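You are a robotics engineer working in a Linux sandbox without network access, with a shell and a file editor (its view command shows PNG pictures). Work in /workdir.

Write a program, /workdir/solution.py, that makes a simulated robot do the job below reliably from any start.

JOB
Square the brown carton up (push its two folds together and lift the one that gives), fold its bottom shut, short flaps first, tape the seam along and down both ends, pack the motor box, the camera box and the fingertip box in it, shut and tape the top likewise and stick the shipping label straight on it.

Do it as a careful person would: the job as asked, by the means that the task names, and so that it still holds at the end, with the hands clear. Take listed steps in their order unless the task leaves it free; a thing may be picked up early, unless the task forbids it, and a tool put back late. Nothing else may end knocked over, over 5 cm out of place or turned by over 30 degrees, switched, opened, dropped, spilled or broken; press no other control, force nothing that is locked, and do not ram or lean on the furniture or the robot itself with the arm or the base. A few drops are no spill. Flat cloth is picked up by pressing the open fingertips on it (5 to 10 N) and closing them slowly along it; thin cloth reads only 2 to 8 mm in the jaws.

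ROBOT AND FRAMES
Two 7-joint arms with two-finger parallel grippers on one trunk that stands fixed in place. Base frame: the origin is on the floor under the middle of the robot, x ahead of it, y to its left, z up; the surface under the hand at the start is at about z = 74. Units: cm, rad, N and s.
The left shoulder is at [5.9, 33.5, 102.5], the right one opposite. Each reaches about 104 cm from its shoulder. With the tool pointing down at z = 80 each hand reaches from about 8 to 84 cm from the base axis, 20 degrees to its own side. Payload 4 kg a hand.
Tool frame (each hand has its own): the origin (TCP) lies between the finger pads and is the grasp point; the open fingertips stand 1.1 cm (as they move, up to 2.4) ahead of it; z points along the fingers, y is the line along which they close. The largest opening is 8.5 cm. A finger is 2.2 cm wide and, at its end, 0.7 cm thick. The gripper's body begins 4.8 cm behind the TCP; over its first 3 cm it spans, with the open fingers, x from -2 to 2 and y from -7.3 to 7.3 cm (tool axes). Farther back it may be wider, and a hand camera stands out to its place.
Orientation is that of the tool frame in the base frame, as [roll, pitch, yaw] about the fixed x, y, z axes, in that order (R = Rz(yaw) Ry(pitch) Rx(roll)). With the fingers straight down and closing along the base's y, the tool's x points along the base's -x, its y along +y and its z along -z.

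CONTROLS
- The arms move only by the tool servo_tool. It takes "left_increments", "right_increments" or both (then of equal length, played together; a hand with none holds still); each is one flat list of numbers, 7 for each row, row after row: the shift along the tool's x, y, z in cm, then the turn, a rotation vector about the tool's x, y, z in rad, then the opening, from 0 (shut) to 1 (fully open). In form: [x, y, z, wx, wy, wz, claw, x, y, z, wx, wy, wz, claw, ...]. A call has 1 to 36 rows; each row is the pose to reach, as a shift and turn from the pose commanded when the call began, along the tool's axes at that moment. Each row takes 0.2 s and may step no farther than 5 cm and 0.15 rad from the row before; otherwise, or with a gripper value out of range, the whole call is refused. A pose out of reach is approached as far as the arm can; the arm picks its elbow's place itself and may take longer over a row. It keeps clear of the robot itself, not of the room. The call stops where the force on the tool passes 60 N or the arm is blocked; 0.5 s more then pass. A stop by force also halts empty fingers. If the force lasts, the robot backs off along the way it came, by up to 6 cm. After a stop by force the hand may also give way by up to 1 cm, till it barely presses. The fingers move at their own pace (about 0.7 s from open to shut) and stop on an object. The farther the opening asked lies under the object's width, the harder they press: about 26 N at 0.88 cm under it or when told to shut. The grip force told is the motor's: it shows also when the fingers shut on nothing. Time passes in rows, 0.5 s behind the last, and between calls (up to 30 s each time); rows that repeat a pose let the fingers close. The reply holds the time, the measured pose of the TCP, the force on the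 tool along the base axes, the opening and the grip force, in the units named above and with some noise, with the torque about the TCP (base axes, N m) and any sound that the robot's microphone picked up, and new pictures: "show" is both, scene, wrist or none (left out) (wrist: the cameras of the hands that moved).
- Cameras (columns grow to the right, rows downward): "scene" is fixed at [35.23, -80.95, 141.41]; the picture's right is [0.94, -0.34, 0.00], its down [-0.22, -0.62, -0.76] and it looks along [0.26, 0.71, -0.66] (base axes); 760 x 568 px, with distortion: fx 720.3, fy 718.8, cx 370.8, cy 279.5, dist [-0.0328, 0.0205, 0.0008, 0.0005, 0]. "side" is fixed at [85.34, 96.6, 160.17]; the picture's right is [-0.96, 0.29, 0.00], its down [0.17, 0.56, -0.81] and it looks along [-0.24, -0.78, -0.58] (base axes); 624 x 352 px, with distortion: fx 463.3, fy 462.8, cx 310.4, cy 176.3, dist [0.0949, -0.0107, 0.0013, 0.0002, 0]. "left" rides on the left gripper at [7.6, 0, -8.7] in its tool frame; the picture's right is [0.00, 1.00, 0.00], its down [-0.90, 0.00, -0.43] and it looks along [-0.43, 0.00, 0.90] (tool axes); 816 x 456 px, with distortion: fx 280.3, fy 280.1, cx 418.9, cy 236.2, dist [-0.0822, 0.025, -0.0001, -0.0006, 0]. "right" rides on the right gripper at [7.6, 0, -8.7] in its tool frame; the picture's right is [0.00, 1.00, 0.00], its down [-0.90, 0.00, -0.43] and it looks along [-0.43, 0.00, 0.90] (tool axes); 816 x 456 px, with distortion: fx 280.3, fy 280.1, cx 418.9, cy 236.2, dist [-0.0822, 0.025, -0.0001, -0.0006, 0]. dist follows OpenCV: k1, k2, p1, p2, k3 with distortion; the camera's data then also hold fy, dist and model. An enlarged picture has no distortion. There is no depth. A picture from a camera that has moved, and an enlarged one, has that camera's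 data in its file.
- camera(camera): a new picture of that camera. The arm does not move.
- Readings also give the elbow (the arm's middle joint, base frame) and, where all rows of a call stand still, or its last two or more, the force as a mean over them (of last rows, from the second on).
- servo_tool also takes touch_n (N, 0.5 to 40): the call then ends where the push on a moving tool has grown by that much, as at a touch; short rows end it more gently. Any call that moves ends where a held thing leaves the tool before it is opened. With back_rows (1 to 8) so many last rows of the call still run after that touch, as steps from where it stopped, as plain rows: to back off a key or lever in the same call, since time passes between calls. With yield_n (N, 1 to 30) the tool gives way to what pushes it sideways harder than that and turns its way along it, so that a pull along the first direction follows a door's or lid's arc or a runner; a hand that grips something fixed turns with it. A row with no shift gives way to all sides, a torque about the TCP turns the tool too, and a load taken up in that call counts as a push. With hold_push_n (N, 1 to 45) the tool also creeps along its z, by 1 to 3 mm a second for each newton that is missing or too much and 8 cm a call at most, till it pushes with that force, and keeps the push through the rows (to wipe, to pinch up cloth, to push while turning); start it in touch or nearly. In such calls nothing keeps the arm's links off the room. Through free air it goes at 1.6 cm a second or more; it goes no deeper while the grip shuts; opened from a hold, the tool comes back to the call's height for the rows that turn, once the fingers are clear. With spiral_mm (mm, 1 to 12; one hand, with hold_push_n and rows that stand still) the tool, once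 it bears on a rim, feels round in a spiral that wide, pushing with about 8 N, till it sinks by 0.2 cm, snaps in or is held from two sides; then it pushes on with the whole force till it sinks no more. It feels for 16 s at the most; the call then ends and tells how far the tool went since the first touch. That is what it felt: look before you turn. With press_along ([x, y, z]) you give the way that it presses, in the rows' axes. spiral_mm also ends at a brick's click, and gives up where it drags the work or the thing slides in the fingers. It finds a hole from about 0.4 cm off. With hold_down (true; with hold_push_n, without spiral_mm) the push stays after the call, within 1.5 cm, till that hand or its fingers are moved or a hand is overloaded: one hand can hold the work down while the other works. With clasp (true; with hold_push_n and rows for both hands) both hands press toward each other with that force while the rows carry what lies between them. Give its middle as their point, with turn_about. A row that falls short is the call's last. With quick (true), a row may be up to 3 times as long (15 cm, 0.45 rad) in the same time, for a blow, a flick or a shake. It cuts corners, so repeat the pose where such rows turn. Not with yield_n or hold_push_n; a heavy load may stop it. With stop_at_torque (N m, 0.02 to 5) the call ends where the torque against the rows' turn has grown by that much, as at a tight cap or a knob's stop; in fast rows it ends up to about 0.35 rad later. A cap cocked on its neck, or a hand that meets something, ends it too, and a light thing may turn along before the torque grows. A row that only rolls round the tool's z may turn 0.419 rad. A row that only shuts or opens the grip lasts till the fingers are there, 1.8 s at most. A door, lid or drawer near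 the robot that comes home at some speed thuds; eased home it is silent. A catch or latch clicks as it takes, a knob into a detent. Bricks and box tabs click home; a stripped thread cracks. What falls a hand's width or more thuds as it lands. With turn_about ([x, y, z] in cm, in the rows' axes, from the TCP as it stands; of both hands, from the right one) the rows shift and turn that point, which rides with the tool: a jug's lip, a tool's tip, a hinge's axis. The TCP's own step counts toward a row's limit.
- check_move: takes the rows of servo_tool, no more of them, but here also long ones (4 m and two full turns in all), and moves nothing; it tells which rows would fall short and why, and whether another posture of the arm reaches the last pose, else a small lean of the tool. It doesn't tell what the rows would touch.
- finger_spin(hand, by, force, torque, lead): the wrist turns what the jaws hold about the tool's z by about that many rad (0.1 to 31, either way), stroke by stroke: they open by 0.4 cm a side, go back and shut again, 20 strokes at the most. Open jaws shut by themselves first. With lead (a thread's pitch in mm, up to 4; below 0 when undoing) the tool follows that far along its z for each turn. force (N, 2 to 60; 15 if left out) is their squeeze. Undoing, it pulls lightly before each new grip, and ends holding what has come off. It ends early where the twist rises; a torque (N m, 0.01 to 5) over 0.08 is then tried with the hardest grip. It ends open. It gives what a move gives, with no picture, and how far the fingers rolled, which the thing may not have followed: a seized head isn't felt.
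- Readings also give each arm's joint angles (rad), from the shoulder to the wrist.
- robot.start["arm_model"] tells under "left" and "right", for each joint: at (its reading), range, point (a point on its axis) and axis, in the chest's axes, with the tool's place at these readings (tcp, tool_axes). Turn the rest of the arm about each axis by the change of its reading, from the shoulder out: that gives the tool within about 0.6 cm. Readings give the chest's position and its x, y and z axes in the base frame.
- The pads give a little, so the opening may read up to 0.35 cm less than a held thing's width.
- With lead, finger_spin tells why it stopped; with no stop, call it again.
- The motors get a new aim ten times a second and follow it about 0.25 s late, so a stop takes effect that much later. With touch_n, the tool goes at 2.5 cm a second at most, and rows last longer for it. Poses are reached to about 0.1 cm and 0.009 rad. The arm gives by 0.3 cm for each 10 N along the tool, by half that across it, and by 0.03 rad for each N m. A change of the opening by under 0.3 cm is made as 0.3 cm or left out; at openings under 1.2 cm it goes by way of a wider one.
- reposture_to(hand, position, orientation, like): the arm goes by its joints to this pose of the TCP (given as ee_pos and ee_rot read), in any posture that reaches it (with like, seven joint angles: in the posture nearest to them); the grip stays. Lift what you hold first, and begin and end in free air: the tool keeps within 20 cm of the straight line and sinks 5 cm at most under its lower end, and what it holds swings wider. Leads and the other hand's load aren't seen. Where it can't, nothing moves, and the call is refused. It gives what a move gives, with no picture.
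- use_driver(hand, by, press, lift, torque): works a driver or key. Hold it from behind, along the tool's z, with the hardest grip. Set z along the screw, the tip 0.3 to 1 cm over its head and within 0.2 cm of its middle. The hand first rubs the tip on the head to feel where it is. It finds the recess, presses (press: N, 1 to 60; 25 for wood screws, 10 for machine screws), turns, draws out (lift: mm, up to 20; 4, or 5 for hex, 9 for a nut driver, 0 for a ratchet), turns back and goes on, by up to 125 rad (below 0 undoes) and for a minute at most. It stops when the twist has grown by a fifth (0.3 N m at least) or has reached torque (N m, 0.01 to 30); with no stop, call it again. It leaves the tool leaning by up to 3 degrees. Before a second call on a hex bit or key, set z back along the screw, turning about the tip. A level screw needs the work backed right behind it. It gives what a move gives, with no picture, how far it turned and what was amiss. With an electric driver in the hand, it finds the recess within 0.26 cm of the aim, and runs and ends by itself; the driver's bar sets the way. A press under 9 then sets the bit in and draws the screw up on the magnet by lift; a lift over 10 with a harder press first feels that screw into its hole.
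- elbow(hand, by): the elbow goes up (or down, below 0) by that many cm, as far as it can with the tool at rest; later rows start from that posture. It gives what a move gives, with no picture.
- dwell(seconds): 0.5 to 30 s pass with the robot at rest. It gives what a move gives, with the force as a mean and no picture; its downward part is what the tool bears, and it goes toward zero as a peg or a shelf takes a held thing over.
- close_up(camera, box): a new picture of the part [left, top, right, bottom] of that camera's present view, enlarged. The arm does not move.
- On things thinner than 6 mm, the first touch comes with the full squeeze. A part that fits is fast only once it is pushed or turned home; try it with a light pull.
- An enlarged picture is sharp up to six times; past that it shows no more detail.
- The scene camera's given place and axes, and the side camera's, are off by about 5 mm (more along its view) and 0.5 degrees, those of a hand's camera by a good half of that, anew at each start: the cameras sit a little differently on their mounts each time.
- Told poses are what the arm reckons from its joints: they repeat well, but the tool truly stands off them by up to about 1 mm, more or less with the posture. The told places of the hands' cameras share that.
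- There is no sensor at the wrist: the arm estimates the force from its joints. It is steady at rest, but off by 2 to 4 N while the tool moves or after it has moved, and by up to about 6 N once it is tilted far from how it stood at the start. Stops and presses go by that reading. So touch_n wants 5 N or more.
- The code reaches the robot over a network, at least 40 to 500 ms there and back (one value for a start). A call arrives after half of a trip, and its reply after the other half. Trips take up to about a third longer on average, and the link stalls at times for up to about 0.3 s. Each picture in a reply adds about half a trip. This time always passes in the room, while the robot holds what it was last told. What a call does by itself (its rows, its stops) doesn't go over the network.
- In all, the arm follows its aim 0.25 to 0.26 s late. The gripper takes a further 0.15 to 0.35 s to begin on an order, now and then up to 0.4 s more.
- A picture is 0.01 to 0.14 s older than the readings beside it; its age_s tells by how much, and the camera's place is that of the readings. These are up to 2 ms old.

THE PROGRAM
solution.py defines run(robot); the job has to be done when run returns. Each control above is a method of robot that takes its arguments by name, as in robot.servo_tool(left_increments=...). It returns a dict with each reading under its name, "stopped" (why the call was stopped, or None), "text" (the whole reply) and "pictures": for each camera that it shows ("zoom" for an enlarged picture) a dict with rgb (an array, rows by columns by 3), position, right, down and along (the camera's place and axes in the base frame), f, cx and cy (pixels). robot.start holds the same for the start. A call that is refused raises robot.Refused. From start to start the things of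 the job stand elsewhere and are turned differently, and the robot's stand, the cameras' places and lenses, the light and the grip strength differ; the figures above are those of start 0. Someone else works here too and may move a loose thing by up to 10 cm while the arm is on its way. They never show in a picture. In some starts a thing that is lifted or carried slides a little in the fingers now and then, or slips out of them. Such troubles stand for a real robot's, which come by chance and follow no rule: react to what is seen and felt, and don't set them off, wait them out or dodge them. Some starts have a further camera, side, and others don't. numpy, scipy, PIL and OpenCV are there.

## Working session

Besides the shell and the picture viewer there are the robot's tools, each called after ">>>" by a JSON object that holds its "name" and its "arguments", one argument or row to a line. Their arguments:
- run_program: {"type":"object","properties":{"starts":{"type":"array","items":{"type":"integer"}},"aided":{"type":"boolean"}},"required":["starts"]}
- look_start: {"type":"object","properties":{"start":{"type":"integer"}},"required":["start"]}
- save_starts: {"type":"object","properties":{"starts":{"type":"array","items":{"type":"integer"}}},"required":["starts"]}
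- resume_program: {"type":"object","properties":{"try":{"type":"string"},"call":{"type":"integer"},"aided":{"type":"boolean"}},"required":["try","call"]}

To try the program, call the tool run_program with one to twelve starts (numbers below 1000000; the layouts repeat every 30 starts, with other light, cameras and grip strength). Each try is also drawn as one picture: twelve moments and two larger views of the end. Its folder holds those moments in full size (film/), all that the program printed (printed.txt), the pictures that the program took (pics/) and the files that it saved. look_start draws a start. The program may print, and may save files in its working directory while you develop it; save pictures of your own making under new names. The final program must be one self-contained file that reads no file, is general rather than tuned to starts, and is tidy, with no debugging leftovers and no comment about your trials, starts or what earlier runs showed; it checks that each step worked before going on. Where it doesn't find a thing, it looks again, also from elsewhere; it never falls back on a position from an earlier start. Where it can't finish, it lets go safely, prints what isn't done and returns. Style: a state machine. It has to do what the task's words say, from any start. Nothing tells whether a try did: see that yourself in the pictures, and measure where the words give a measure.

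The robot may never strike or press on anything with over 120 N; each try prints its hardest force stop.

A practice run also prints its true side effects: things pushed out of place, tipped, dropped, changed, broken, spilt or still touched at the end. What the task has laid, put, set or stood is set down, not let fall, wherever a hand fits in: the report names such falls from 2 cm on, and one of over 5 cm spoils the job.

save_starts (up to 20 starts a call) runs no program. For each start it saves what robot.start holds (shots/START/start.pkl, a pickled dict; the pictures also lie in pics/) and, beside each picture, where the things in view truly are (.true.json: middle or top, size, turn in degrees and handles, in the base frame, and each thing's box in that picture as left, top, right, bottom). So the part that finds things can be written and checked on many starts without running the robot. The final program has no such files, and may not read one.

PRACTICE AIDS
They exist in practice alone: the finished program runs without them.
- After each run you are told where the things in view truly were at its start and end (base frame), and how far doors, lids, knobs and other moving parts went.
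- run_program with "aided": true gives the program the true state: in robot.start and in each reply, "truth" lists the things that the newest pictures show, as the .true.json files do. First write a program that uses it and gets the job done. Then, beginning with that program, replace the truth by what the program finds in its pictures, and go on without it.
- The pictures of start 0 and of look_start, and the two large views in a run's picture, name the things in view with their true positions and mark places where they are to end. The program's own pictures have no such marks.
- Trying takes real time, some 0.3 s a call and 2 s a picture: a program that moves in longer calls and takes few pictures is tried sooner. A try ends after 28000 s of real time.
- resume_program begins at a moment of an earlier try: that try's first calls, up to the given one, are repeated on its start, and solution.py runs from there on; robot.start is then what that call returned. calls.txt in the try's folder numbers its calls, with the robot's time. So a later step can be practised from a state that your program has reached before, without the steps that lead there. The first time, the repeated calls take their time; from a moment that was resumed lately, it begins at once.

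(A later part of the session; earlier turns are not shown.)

View /workdir/tmp/o.png

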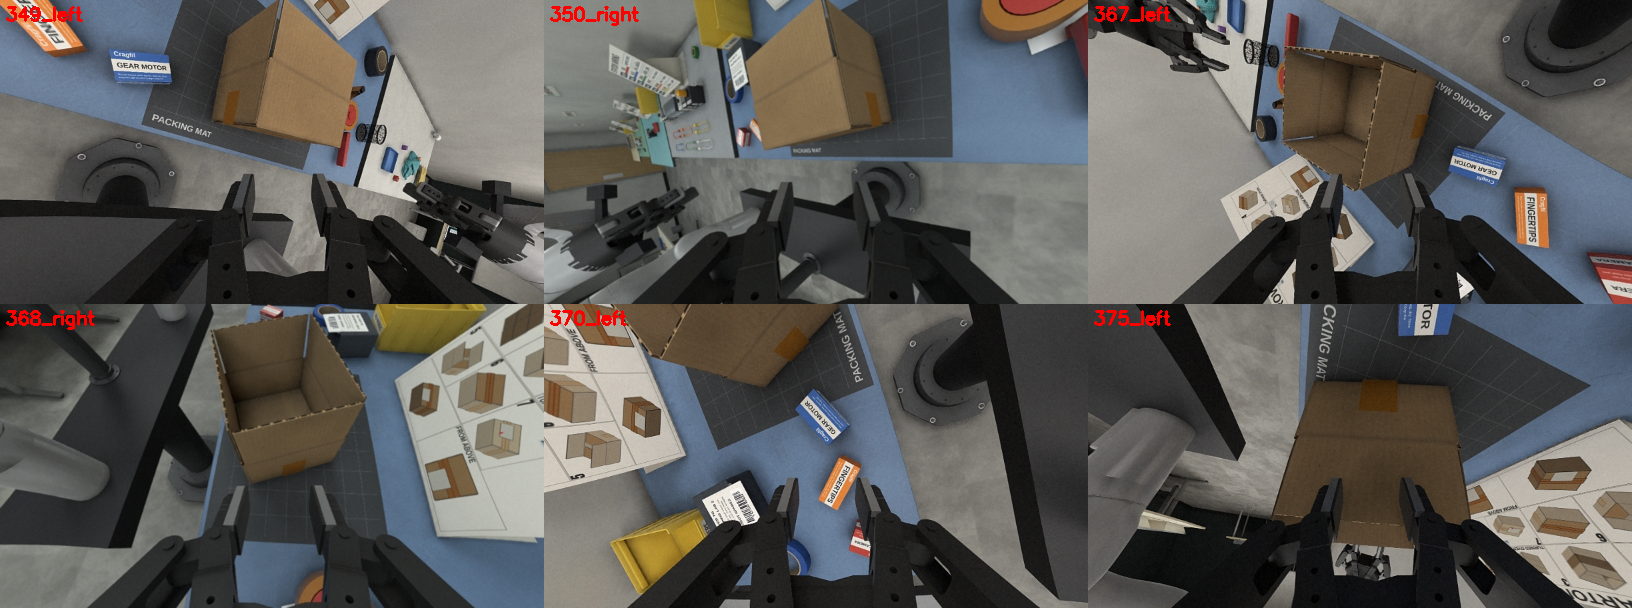

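```bash
cd /workdir; cat parts/a_base.py parts/e_paths.py
```

```text
"""Erects a flat carton, tapes its bottom, packs three boxes, tapes its top and labels it.

Lengths are in cm, angles in degrees unless they are joint angles, forces in N. The carton's own axes
are u (along the seam, to the robot's left) and v (across the seam, away from the robot).
"""
from collections import Counter, namedtuple
from functools import partial
from itertools import combinations, product

import cv2
import numpy as np
from scipy.optimize import least_squares
from scipy.spatial.transform import Rotation

X, Y, Z = np.eye(3)
HANDS = ("left", "right")
SIDE = {"left": 1, "right": -1}
OTHER = {"left": "right", "right": "left"}
TABLE = 74.0
STROKE = 8.5

# The carton: half sizes to the creases, and the length of a flap.
HALF_U, HALF_V, HALF_WALL, FLAP, BOARD = 11.2, 9.25, 5.05, 9.2, 0.4
SHORT_HINGE, SHUT_TOP, LONG_HALF, SHORT_HALF, FLAT = 4.6, 5.25, 10.3, 8.6, 3.0
BOXES = {"motor box": (8.0, 4.5, 4.0), "camera box": (6.5, 5.0, 3.5), "fingertip box": (9.0, 4.0, 3.0)}
BOX_COLOUR = {"motor box": "blue", "camera box": "red", "fingertip box": "orange"}
LABEL_LENGTH, LABEL_WIDTH, FEEDER_TOP = 11.4, 9.1, 81.5
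# The tape gun's own axes: x from the handle to the roller, y towards the roll, z up as it lies.
GUN_LEVEL = 76.9
ROLL, ROLLER, HANDLE = (3.65, 1.0), np.array([14.15, -5.05, 0.0]), np.array([-8.8, -1.75, 0.0])


class Trouble(Exception):
    """A step did not work out."""


# ---------------------------------------------------------------------------------------------- geometry

Pose = namedtuple("Pose", "p R opening")
Block = namedtuple("Block", "centre R half")


def sin(degrees):
    return np.sin(np.radians(degrees))


def cos(degrees):
    return np.cos(np.radians(degrees))


def unit(vector):
    return np.asarray(vector, float) / np.linalg.norm(vector)


def rot(axis, degrees):
    return Rotation.from_rotvec(unit(axis) * np.radians(degrees)).as_matrix()


def yawed(degrees):
    c, s = cos(degrees), sin(degrees)
    return np.array([[c, -s, 0], [s, c, 0], [0, 0, 1.0]])


def wrap(degrees, period=360):
    return (degrees + period / 2) % period - period / 2


def turn_between(first, second):
    return Rotation.from_matrix(second @ first.T).as_rotvec()


def aimed(fingers, camera):
    """The orientation with the fingers along one direction and the camera towards the other."""
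    z = unit(fingers)
    x = unit(camera - z * (camera @ z))
    return np.stack([x, np.cross(z, x), z], 1)


def leaning(out, degrees, camera=1):
    """A hand that leans from upright towards `out`, with its camera on that side (1) or opposite (-1)."""
    return aimed(-Z * cos(degrees) - out * sin(degrees), (out * cos(degrees) - Z * sin(degrees)) * camera)


def finger_reach(opening):
    """How far the fingertips stand ahead of the TCP."""
    return np.interp(opening, [0, 0.25, 0.5, 0.75, 1], [2.4, 2.35, 2.15, 1.75, 1.1])


def tips_at(point, R, opening=0.0, short=0.0):
    """The pose that puts the fingertips, or a place `short` behind them, at a point."""
    return Pose(point - R[:, 2] * (finger_reach(opening) - short), R, opening)


def shifted(pose, by):
    return pose._replace(p=pose.p + by)


def opened(pose, opening):
    return pose._replace(opening=opening)


def steps_between(first, second, cm, rad):
    return max(1, int(np.ceil(max(np.linalg.norm(second.p - first.p) / cm,
                                  np.linalg.norm(turn_between(first.R, second.R)) / rad) - 1e-6)))


def between(first, second, count):
    """`count` even steps that lead from one pose to the next."""
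    turn = turn_between(first.R, second.R)
    return [Pose(first.p + (second.p - first.p) * k, Rotation.from_rotvec(turn * k).as_matrix() @ first.R,
                 second.opening) for k in np.arange(1, count + 1) / count]


def block(centre, R, size):
    return Block(np.asarray(centre, float), R, np.asarray(size, float) / 2)


CORNER_SIGNS = np.array(list(product((-1, 1), repeat=3)))


def corners(solid):
    return solid.centre + (CORNER_SIGNS * solid.half) @ solid.R.T


def gap_to_blocks(balls, blocks):
    """The least gap between balls (..., n, 4: centre and radius) and blocks."""
    gap = np.full(balls.shape[:-2], 99.0)
    for solid in blocks:
        out = np.abs((balls[..., :3] - solid.centre) @ solid.R) - solid.half
        distance = np.linalg.norm(np.maximum(out, 0), axis=-1) + np.minimum(out.max(-1), 0)
        gap = np.minimum(gap, (distance - balls[..., 3]).min(-1))
    return gap


def gap_to_balls(balls, others):
    a, b = balls[..., :3], others[..., :3]
    squares = (a ** 2).sum(-1)[..., :, None] + (b ** 2).sum(-1)[..., None, :] - 2 * a @ np.swapaxes(b, -1, -2)
    return ((np.sqrt(np.maximum(squares, 0)) - others[..., None, :, 3]).min(-1) - balls[..., 3]).min(-1)


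# ------------------------------------------------------------------------------------------------- paths

CAMERA = np.array([7.6, 0, -8.7])
Grip = namedtuple("Grip", "along high lean side camera", defaults=(0, -1))
GUN_GRIP = Grip(-5.8, 0.5, 45.0)
GUN_BALLS = np.array([(ROLL[0] + 2.7 * cos(a), ROLL[1] + 2.7 * sin(a), 0, 2.9) for a in range(0, 360, 60)]
                     + [(*ROLLER[:2], z, 1.4) for z in (-1.4, 1.4)] + [(11, -2.5, 0, 2.6)] + [(x, -1.75, 0, 1.6) for x in (-14, -11)])
# The roller's way, for a shut carton, stretch by stretch: along u, above the top, and the gun's slope.
TAPE_WAY = {"near": [(-18, -3, 84), (-14, -7.5, 86)], "start": [(-11.5, -7.5, 86)], "foot": [(-11.5, -4.5, 84)],
            "up": [(-11.5, -1, 82), (-11.5, 0, 80), (-11.1, 0.5, 78), (-10.2, 0.75, 75)],
            "first third": [(-3, 0.7, 62)], "second third": [(3.5, 0.6, 52)], "last third": [(10, 0.5, 42)],
            "past": [(11.6, 0.8, 42), (12.6, 0.7, 42)], "over": [(12.7, -0.6, 42)], "in": [(11.6, -1.2, 42)], "down": [(11.6, -3.3, 42)],
            "cut": [(11.6, -5.4, 42), (11.6, -5.4, 52)], "away": [(14.5, -5.4, 50), (14, 6, 55)]}
# How the left hand holds the carton meanwhile: ahead of the gun, beside it, and behind it.
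TAPE_HOLDS = {"ahead": dict(spots=[(7, 0)], turns=[0], leans=[35, 45, 55], cameras=[-1, 1], opening=1.0, depth=1.3),
              "beside": dict(spots=[(5, 7.2), (0, 7.2), (-4, 7.2)], turns=[15, 30, 50], leans=[50, 63], cameras=[-1], opening=0.0, depth=1.1),
              "behind": dict(spots=[(-7, 0), (-3, 0), (-5, 2.5), (-1, 3.5)], turns=[0, 20, 40], leans=[30, 18, 45],
                             cameras=[-1, 1], opening=1.0, depth=1.4)}
# For each side that the gun may be held from: the rolls at which it is let go, so that it tips towards its proper side.
TIPPING = {0: (), 90: (40, 50), -90: (-30, -42), -180: (-90, -102)}
# Where each box may go: along u and along v.
SLOTS = {"motor box": [(3.3, 4.0)], "camera box": [(3.3, -4.3)], "fingertip box": [(-3.3, -2.0), (-3.3, 0.0), (-3.3, 2.0)]}
CARTON_FLOOR = 0.8
# How the label may be held: the hand's turn against it, the camera's side, and how far the label droops.
Pinch = namedtuple("Pinch", "turn camera droop", defaults=(10.0,))
LABEL_HOLDS = [Pinch(turn, camera) for turn, camera in product((0, 15, -15, 30, -30), (1, -1))]


def above(pose, height):
    return shifted(pose, Z * height)


def edge_at(point, R, towards, opening=0.0, short=0.0):
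    """Like tips_at, for that edge of the fingertips which faces a direction."""
    return shifted(tips_at(point, R, opening, short), -R[:, 0] * 1.1 * np.sign(R[:, 0] @ towards))


def sights(target, azimuth, elevation, distance, rolls=(0, 90, 180, 270)):
    """Options for a hand whose camera looks at a point from about that direction."""
    options = []
    for aside, higher, roll in product((-25, 0, 25), (-10, 0, 12), rolls):
        out, up = yawed(azimuth + aside) @ X, elevation + higher
        back = out * cos(up) + Z * sin(up)
        R = aimed(-back, Z * cos(up) - out * sin(up)) @ rot(Z, roll) @ rot(Y, 12)
        options.append((abs(aside) / 40 + abs(higher) / 25, [Pose(target + back * distance - R @ CAMERA, R, 0.5)]))
    return options


def resting_on(point, R, opening=0.0):
    """The pose that puts the lowest edge of the fingertips at the level of a point, above it."""
    return above(tips_at(point, R, opening), 1.1 * abs(R[2, 0]) + 0.7 * abs(R[2, 1]))


def on_bench(point, height):
    return np.array([point[0], point[1], TABLE + height])


def drag_options(hand, shoulder, start, goal):
    """A fingertip presses on the flat carton and goes along with it."""
    options = []
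    for (u, v), lean, roll in product(((13, 0), (13, -7), (8, -7)), (5, 22, 40), (0, 90, 180, 270)):
        points = [on_bench(carton.at(SIDE[hand] * u, v), 0.55) for carton in (start, goal)]
        R = leaning(unit((shoulder - points[0]) * [1, 1, 0]), lean) @ rot(Z, roll)
        first, last = (resting_on(point, yawed(turn) @ R) for point, turn in zip(points, (0, goal.yaw - start.yaw)))
        options.append((lean / 30 + (13 - u - v) / 12, [above(first, 12), above(first, 1.5), first, last, above(last, 12)]))
    return options


def opening_options(hand, carton, shift):
    """The left fingertip stops the left fold while the right one pushes the right fold in and lifts it.

    Both hands go `shift` to the right with the open carton.
    """
    stages = [(2, 0), (3, 1.4), (6, 1.4), (15, 1.3), (30, 0.7), (45, 0.5), (60, 0.5), (75, 0.5), (92, 0.5),
              (70, 0.3), (50, 0.3), (32, -0.3), (24, -1.2)]
    u, options = carton.u, []
    slides = [-u * shift * share for share in (0, 0, 0, 0, 0, 0.3, 0.7, 1, 1, 1, 1, 1, 1)]

    def left_fold(skew, press, v, camera, tilt):
        lean = np.interp(skew, [15, 60], [6, 30 if camera > 0 else 45])
        R = rot(u, np.interp(skew, [15, 45], [0, -tilt])) @ leaning(u, lean, camera)
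        return edge_at(on_bench(carton.at(20.1 - press, v), 0.2 + 2.2 * (sin(lean) - sin(6)) + 0.7 * abs(R[2, 1])), R, -u)

    def right_fold(skew, press, v):
        hinge, push = on_bench(carton.at(-1.9, v), 0.65), 0.45 * skew
        point = hinge + u * (press * cos(push) - 18.2 * cos(skew)) + Z * (18.2 * sin(skew) - 0.6 * press * sin(push))
        return edge_at(point, leaning(u, np.interp(skew, [2, 90], [6, 35]), -1), u, short=1.0)

    for v, camera, tilt in product((0, -2, 2, -3.6, 3.6), *(((1, -1), (0, 22)) if hand == "left" else ((-1,), (0,)))):
        if hand == "left":
            outside, path = left_fold(0, -1.5, v, camera, 0), [left_fold(*stage, v, camera, tilt) for stage in stages]
        else:
            outside, path = edge_at(on_bench(carton.at(-21.6, v), 0.3), leaning(u, 6, -1), u), [right_fold(*stage, v) for stage in stages]
        path = [shifted(pose, slide) for pose, slide in zip(path, slides)]
        options.append((abs(v) / 4 + tilt / 40, [above(outside, 14), above(outside, 1.8), outside, *path, above(path[-1], 14)]))
    return options


def behind_right_wall(carton, skew, v, lean, camera):
    """The right fingertip hooked behind the upper edge of the lying carton's right wall, with the walls at that angle."""
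    def up_the_wall(angle):
        return Z * sin(angle) - carton.u * cos(angle)

    edge = on_bench(carton.at(HALF_V * cos(carton.skew) - HALF_U, v), 0.25) + up_the_wall(skew) * 18.5 + up_the_wall(skew - 90) * BOARD / 2
    return edge_at(edge - up_the_wall(max(skew, 90 - lean)) * 2.6, leaning(carton.u, -lean, camera), carton.u)


def overbend_options(hand, carton):
    """The left fingertip pins the lowest bottom flap while the right one folds the walls far past square."""
    options = []
    if hand == "right":
        for v, lean, camera in product((0, -2.5), (20, 10), (-1, 1)):
            path = [behind_right_wall(carton, skew, v, lean, camera) for skew in (*np.linspace(carton.skew, 131, 7), 141, 110, 78)]
            clear = shifted(path[0], -carton.u * 2.6)
            options.append((abs(v) / 4 + (20 - lean) / 10, [above(clear, 10), clear, clear, *path, *[above(path[-1], 10)] * 2]))
        return options
    for u, turn, (lean, camera) in product((-2, -4.5), (0, 10, 22, -10), ((44, 1), (48, 1), (62, -1))):
        out = yawed(-turn) @ -carton.v
        pin = edge_at(on_bench(carton.at(9.1 * cos(carton.skew) + u, -12.5), BOARD - 0.95), leaning(out, lean, camera), -Z)
        ready, away = shifted(pin, out * 2.5 + Z * 2.8), shifted(pin, out * 7 + Z * 14)
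        options.append((abs(turn - 10) / 40 - (u + 2) / 8 + (lean - 44) / 16, [away, ready, *[pin] * 11, ready, away]))
    return options


def carry_stages(start, goal):
    return [start._replace(**dict(zip(("x", "y", "yaw", "roll"), values))) for values in np.linspace(start[:4], goal[:4], 7)]


def carry_options(hand, start, goal):
    """Two fingertips on each end wall lift the carton, roll it and set it down."""
    roll, options = goal.roll - start.roll, []
    frames = [(carton.centre, yawed(carton.yaw), carton.roll - start.roll) for carton in carry_stages(start, goal)]
    for lean, (splay, camera) in product((-85, -70, -55, -40, -25), ((35, 1), (45, 1), (56, 1), (50, -1), (60, -1))):
        def clasp(stage, half, lift):
            centre, R, rolled = frames[stage]
            out, back = R[:, 1] * SIDE[hand], R @ rot(Y, lean + rolled + (max(-roll, 0) if roll else 45)) @ Z
            tool = aimed(-back * cos(splay) - out * sin(splay), out * camera)
            return edge_at(centre + out * half + Z * lift, tool, -out, 0.5)

        options.append((0, [clasp(0, 14.5, 13), clasp(0, 14, 0), clasp(0, 10.7, 0), *(clasp(stage, 10.7, 2) for stage in range(7)),
                            clasp(6, 10.7, 0.7), clasp(6, 10.7, -0.2), clasp(6, 14, 0), clasp(6, 14.5, 13)]))
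    return options


def on_flap(hinge, out, angle, radius, R, short):
    """A fingertip on the outside of a flap that stands at that angle from upright."""
    return tips_at(hinge + (Z * cos(angle) - out * sin(angle)) * radius + (out * cos(angle) + Z * sin(angle)) * 1.35, R, short=short)


def short_flap_options(hand, carton, angle):
    """A fingertip folds a short flap that far in, so that its crease takes a set."""
    out, options = carton.u * SIDE[hand], []
    hinge, angles = carton.at(up=5.3) + out * 11, [-20, *np.linspace(0, angle, 9), *np.linspace(angle, 50, 5)[1:]]
    for tilt in (0, 10):
        path = [on_flap(hinge, out, a, 6.5, rot(carton.u, -tilt) @ leaning(out, np.interp(a, [0, 90, 120, 140, 160], [45, 20, 15, 7, 0])), 0.8)
                for a in angles]
        options.append((tilt / 10, [above(path[0], 10), *path, above(path[-1], 12)]))
    return options


def long_flap_options(hand, carton, u, angle, cameras=(1,)):
    """A fingertip folds a long flap down and lets it rise again: the left hand the near one, the right hand the far one."""
    out, options = -carton.v * SIDE[hand], []
    hinge = carton.at(u * SIDE[hand], up=5.1) + out * 9.2
    angles = [-20, 0, 15, 30, 50, 70, angle, 70, 35]
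    for lean, tilt, camera in product((0, 12, -12), (14, 26), cameras):
        R = rot(carton.v, -tilt * SIDE[hand]) @ leaning(out, lean + (30 if hand == "left" else 0), camera)
        path = [on_flap(hinge, out, a, np.interp(a, [-20, 0, 15, 30, 90], [7.6, 7.8, 7.3, 6.8, 5.5]), R, 1.0) for a in angles]
        options.append((abs(lean) / 20 + tilt / 25, [above(path[0], 9), *path, above(path[-1], 9)]))
    return options


def short_flap_hold(carton):
    """The open right hand presses both short flaps down, on the far half of the opening."""
    down = tips_at(carton.at(v=4, up=SHORT_HINGE + 0.55), aimed(-Z, -carton.v), 1.0)
    return [above(down, 13), above(down, 4), down]


def hold_options(carton, spots, turns, leans, cameras, opening, depth):
    """The left fingertips press on the shut flaps; the hand leans to the left, and by `turn` to the far side."""
    options = []
    for (u, v), turn, lean, camera in product(spots, turns, leans, cameras):
        down = resting_on(carton.at(u, v, SHUT_TOP - depth), leaning(yawed(-turn) @ carton.u, lean, camera), opening)
        options.append((abs(lean - leans[0]) / 20 + abs(v - spots[0][1]) / 3, [above(down, 6 + 7 * opening), above(down, depth + 1.2), down]))
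    return options


def hand_on_gun(grip):
    """The right hand's place and orientation in the gun's own axes; a grip's side is the gun's roll when the hand is above it."""
    R = rot(X, -grip.side)
    return HANDLE * Y + X * grip.along + R[:, 2] * grip.high, R @ leaning(-X, grip.lean, grip.camera)


def holding_gun(origin, axes, grip, opening=0.0):
    p, R = hand_on_gun(grip)
    return Pose(origin + axes @ p, axes @ R, opening)


def gun_taking(place, grip):
    down = holding_gun(*frame_of(place, GUN_LEVEL), grip, 0.7)
    return [above(down, 12), above(down, 5), down]


def makeshift_grips(place):
    """Grips, with their costs, on a gun that lies on another side or so that the proper grip is out of reach."""
    (origin, R), grips = frame_of(place, GUN_LEVEL), []
    for lean, camera, back in product((45, 25, 0, -20), (-1, 1), (0, 2.5)):
        along = -6.2 - abs(lean) / 40 - back
        height = origin[2] + R[2] @ (HANDLE * Y + X * along) - TABLE
        grips.append((5 + (45 - lean) / 40 + camera / 2 + back / 2,
                      Grip(along, max(0.3, 2.9 - height), lean, wrap(90 * round(place.roll / 90)), camera)))
    return grips


def as_laid_down(grip):
    """A gun that hangs far down from the jaws swings back in them as its roller meets the bench."""
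    return grip._replace(lean=min(grip.lean, 76))


def gun_returns(home, grip):
    """Options to lay the gun down and leave it; one that cannot be tipped over is at least turned to lie handier."""
    options, points = [], np.vstack([np.vstack(solids) for _, solids in GUN_BACK])
    for roll, turn in product((*TIPPING[grip.side], grip.side), (0, 20, -20, 45, -45, 75, -75) if grip.side else (0, 15, -15)):
        origin, R = frame_of(home._replace(yaw=home.yaw + turn, roll=roll), TABLE)
        down = holding_gun(origin - Z * (points @ R[2]).min(), R, grip)
        out = opened(shifted(down, -down.R[:, 2] * 5), 0.55) if grip.side else opened(above(down, 3), 0.7)
        options.append((abs(turn) / 25 + 9 * (roll == grip.side) if grip.side else abs(turn) / 4,
                        [above(down, 11), above(down, 5), down, out, above(out, 13)]))
    return options


def gun_load(grip):
    p, R = hand_on_gun(grip)
    return np.c_[(GUN_BALLS[:, :3] - p) @ R, GUN_BALLS[:, 3]]


def taping(carton, way, grip):
    path = []
    for u, up, slope in way:
        x, y = -carton.u * cos(slope) - Z * sin(slope), Z * cos(slope) - carton.u * sin(slope)
        axes = np.stack([x, y, np.cross(x, y)], 1)
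        path.append(holding_gun(carton.at(u, up=SHUT_TOP + up) - axes @ ROLLER, axes, grip))
    return path


def holding_box(name, place, lean, offset, margin):
    """A hand round a box, its camera along the box's length and leaning that way, `margin` wider open than the box."""
    (_, width, height), along = size_of(name, place), yawed(place.yaw) @ X
    top = frame_of(place, KINDS[name].level)[0] + Z * (height / 2 - 0.3)
    return Pose(top + along * offset, leaning(along, lean), (width + margin) / STROKE)


def slots_for(name, rest, carton, packed):
    """The places in the carton for a box that rests so: its own slots or, where a fallen box lies in them, those with most room."""
    length, width, height = size_of(name, rest)
    inside = [solid for other, place in packed.items() for solid in blocks_of(other, place)]
    cover = np.array(list(product(np.linspace(-0.5, 0.5, 7) * length, np.linspace(-0.5, 0.5, 7) * (width + 2), (0,)))) @ yawed(carton.yaw).T
    slots = [(owner, on_bench(carton.at(u, np.clip(v, length / 2 - 8, 8 - length / 2)), 2)) for owner in SLOTS for u, v in SLOTS[owner]]
    costs = [0.15 * (owner != name) + (gap_to_blocks(np.pad(middle + cover, ((0, 0), (0, 1)))[:, None], inside) < 0).mean()
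             for owner, middle in slots]
    return [Place(*middle[:2], carton.yaw, CARTON_FLOOR + (height - BOXES[name][2]) / 2, rest.pitch, rest.roll)
            for (_, middle), cost in zip(slots, costs) if cost < min(costs) + 0.03]


def pull_options(point, shift):
    """A fingertip presses on a point and draws it along."""
    options = []
    for (way, lean), roll in product([(0, 0), *product((90, 135, 180, 225, 270), (25,))], range(0, 360, 45)):
        down = resting_on(point - Z * 0.35, leaning(yawed(way) @ X, lean) @ rot(Z, roll))
        options.append((lean / 25, [above(down, 12), above(down, 1.5), down, shifted(down, shift), shifted(down, shift + Z * 12)]))
    return options


def box_load(size, lean, offset):
    length, width, height = size
    centres = [(x - offset, 0, 0.3 - height + min(width, height) / 2) for x in np.array([-1, 0, 1]) * (length / 2 - 1.5)]
    return np.c_[np.array(centres) @ leaning(X, lean), np.full(3, width / 2 + 0.5)]


def label_place(carton):
    """The middle of the label's place, on the far flap, and the way that the label points from the left hand."""
    return carton.at(v=3.6, up=SHUT_TOP + 0.05), -carton.u


def holding_label(edge, way, back, up, pitch, pinch, opening):
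    """A hand whose flat jaws hold the label's near strip; the tips are `back` before and `up` above a point."""
    fingers = way * cos(pitch) - Z * sin(pitch)
    R = aimed(fingers, np.cross(Z, way) * pinch.camera) @ rot(Y, pinch.turn * pinch.camera)
    return Pose(edge - way * back + Z * up - R[:, 2] * finger_reach(0), R, opening)


def hanging_label(pose, pinch):
    """The label's own origin and axes as it hangs from the jaws of a hand."""
    across, normal, along = (pose.R @ rot(Y, -pinch.turn * pinch.camera) @ rot(X, pinch.droop * pinch.camera)).T
    return pose.p + pose.R[:, 2] * finger_reach(0) + along * (LABEL_LENGTH / 2 - 1.5), np.stack([along, across, normal], 1)


def label_taking(place, pinch):
    origin, R = frame_of(place, FEEDER_TOP + 0.15)
    return [holding_label(origin - R[:, 0] * (LABEL_LENGTH / 2 - 1.5), R[:, 0], back, up, pitch, pinch, opening)
            for back, up, pitch, opening in ((5, 9, 15, 0.3), (4, 1, 15, 0.3), (0, 0, 15, 0.3),
                                             (-0.3, 2, 25, 0), (1, 5, 25, 0), (6, 9, 25, 0), (7, 15, 25, 0))]


def label_laying(middle, way, pinch):
    return [holding_label(middle + way * LABEL_LENGTH / 2, way, back, up, pitch, pinch, opening)
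            for back, up, pitch, opening in ((7.5, 14, 25, 0), (7.5, 6.7, 25, 0), (8.6, 4.5, 25, 0), (9.3, 2.8, 25, 0), (9.6, 1.8, 28, 0),
                                             (14, 2.2, 28, 0.25), (16, 12, 28, 0.25))]


def press_options(points, out):
    """A fingertip presses on some points in turn."""
    options = []
    for turn, lean, camera in product((0, 40, -40), (25, 12), (1, -1)):
        R = leaning(yawed(turn) @ out, lean, camera)
        downs = [resting_on(point - Z * 0.6, R) for point in points]
        path = [pose for down in downs for pose in (above(down, 1.8), down, above(down, 1.8))]
        options.append((abs(turn) / 80, [above(path[0], 9), *path, above(path[-1], 9)]))
    return options
```

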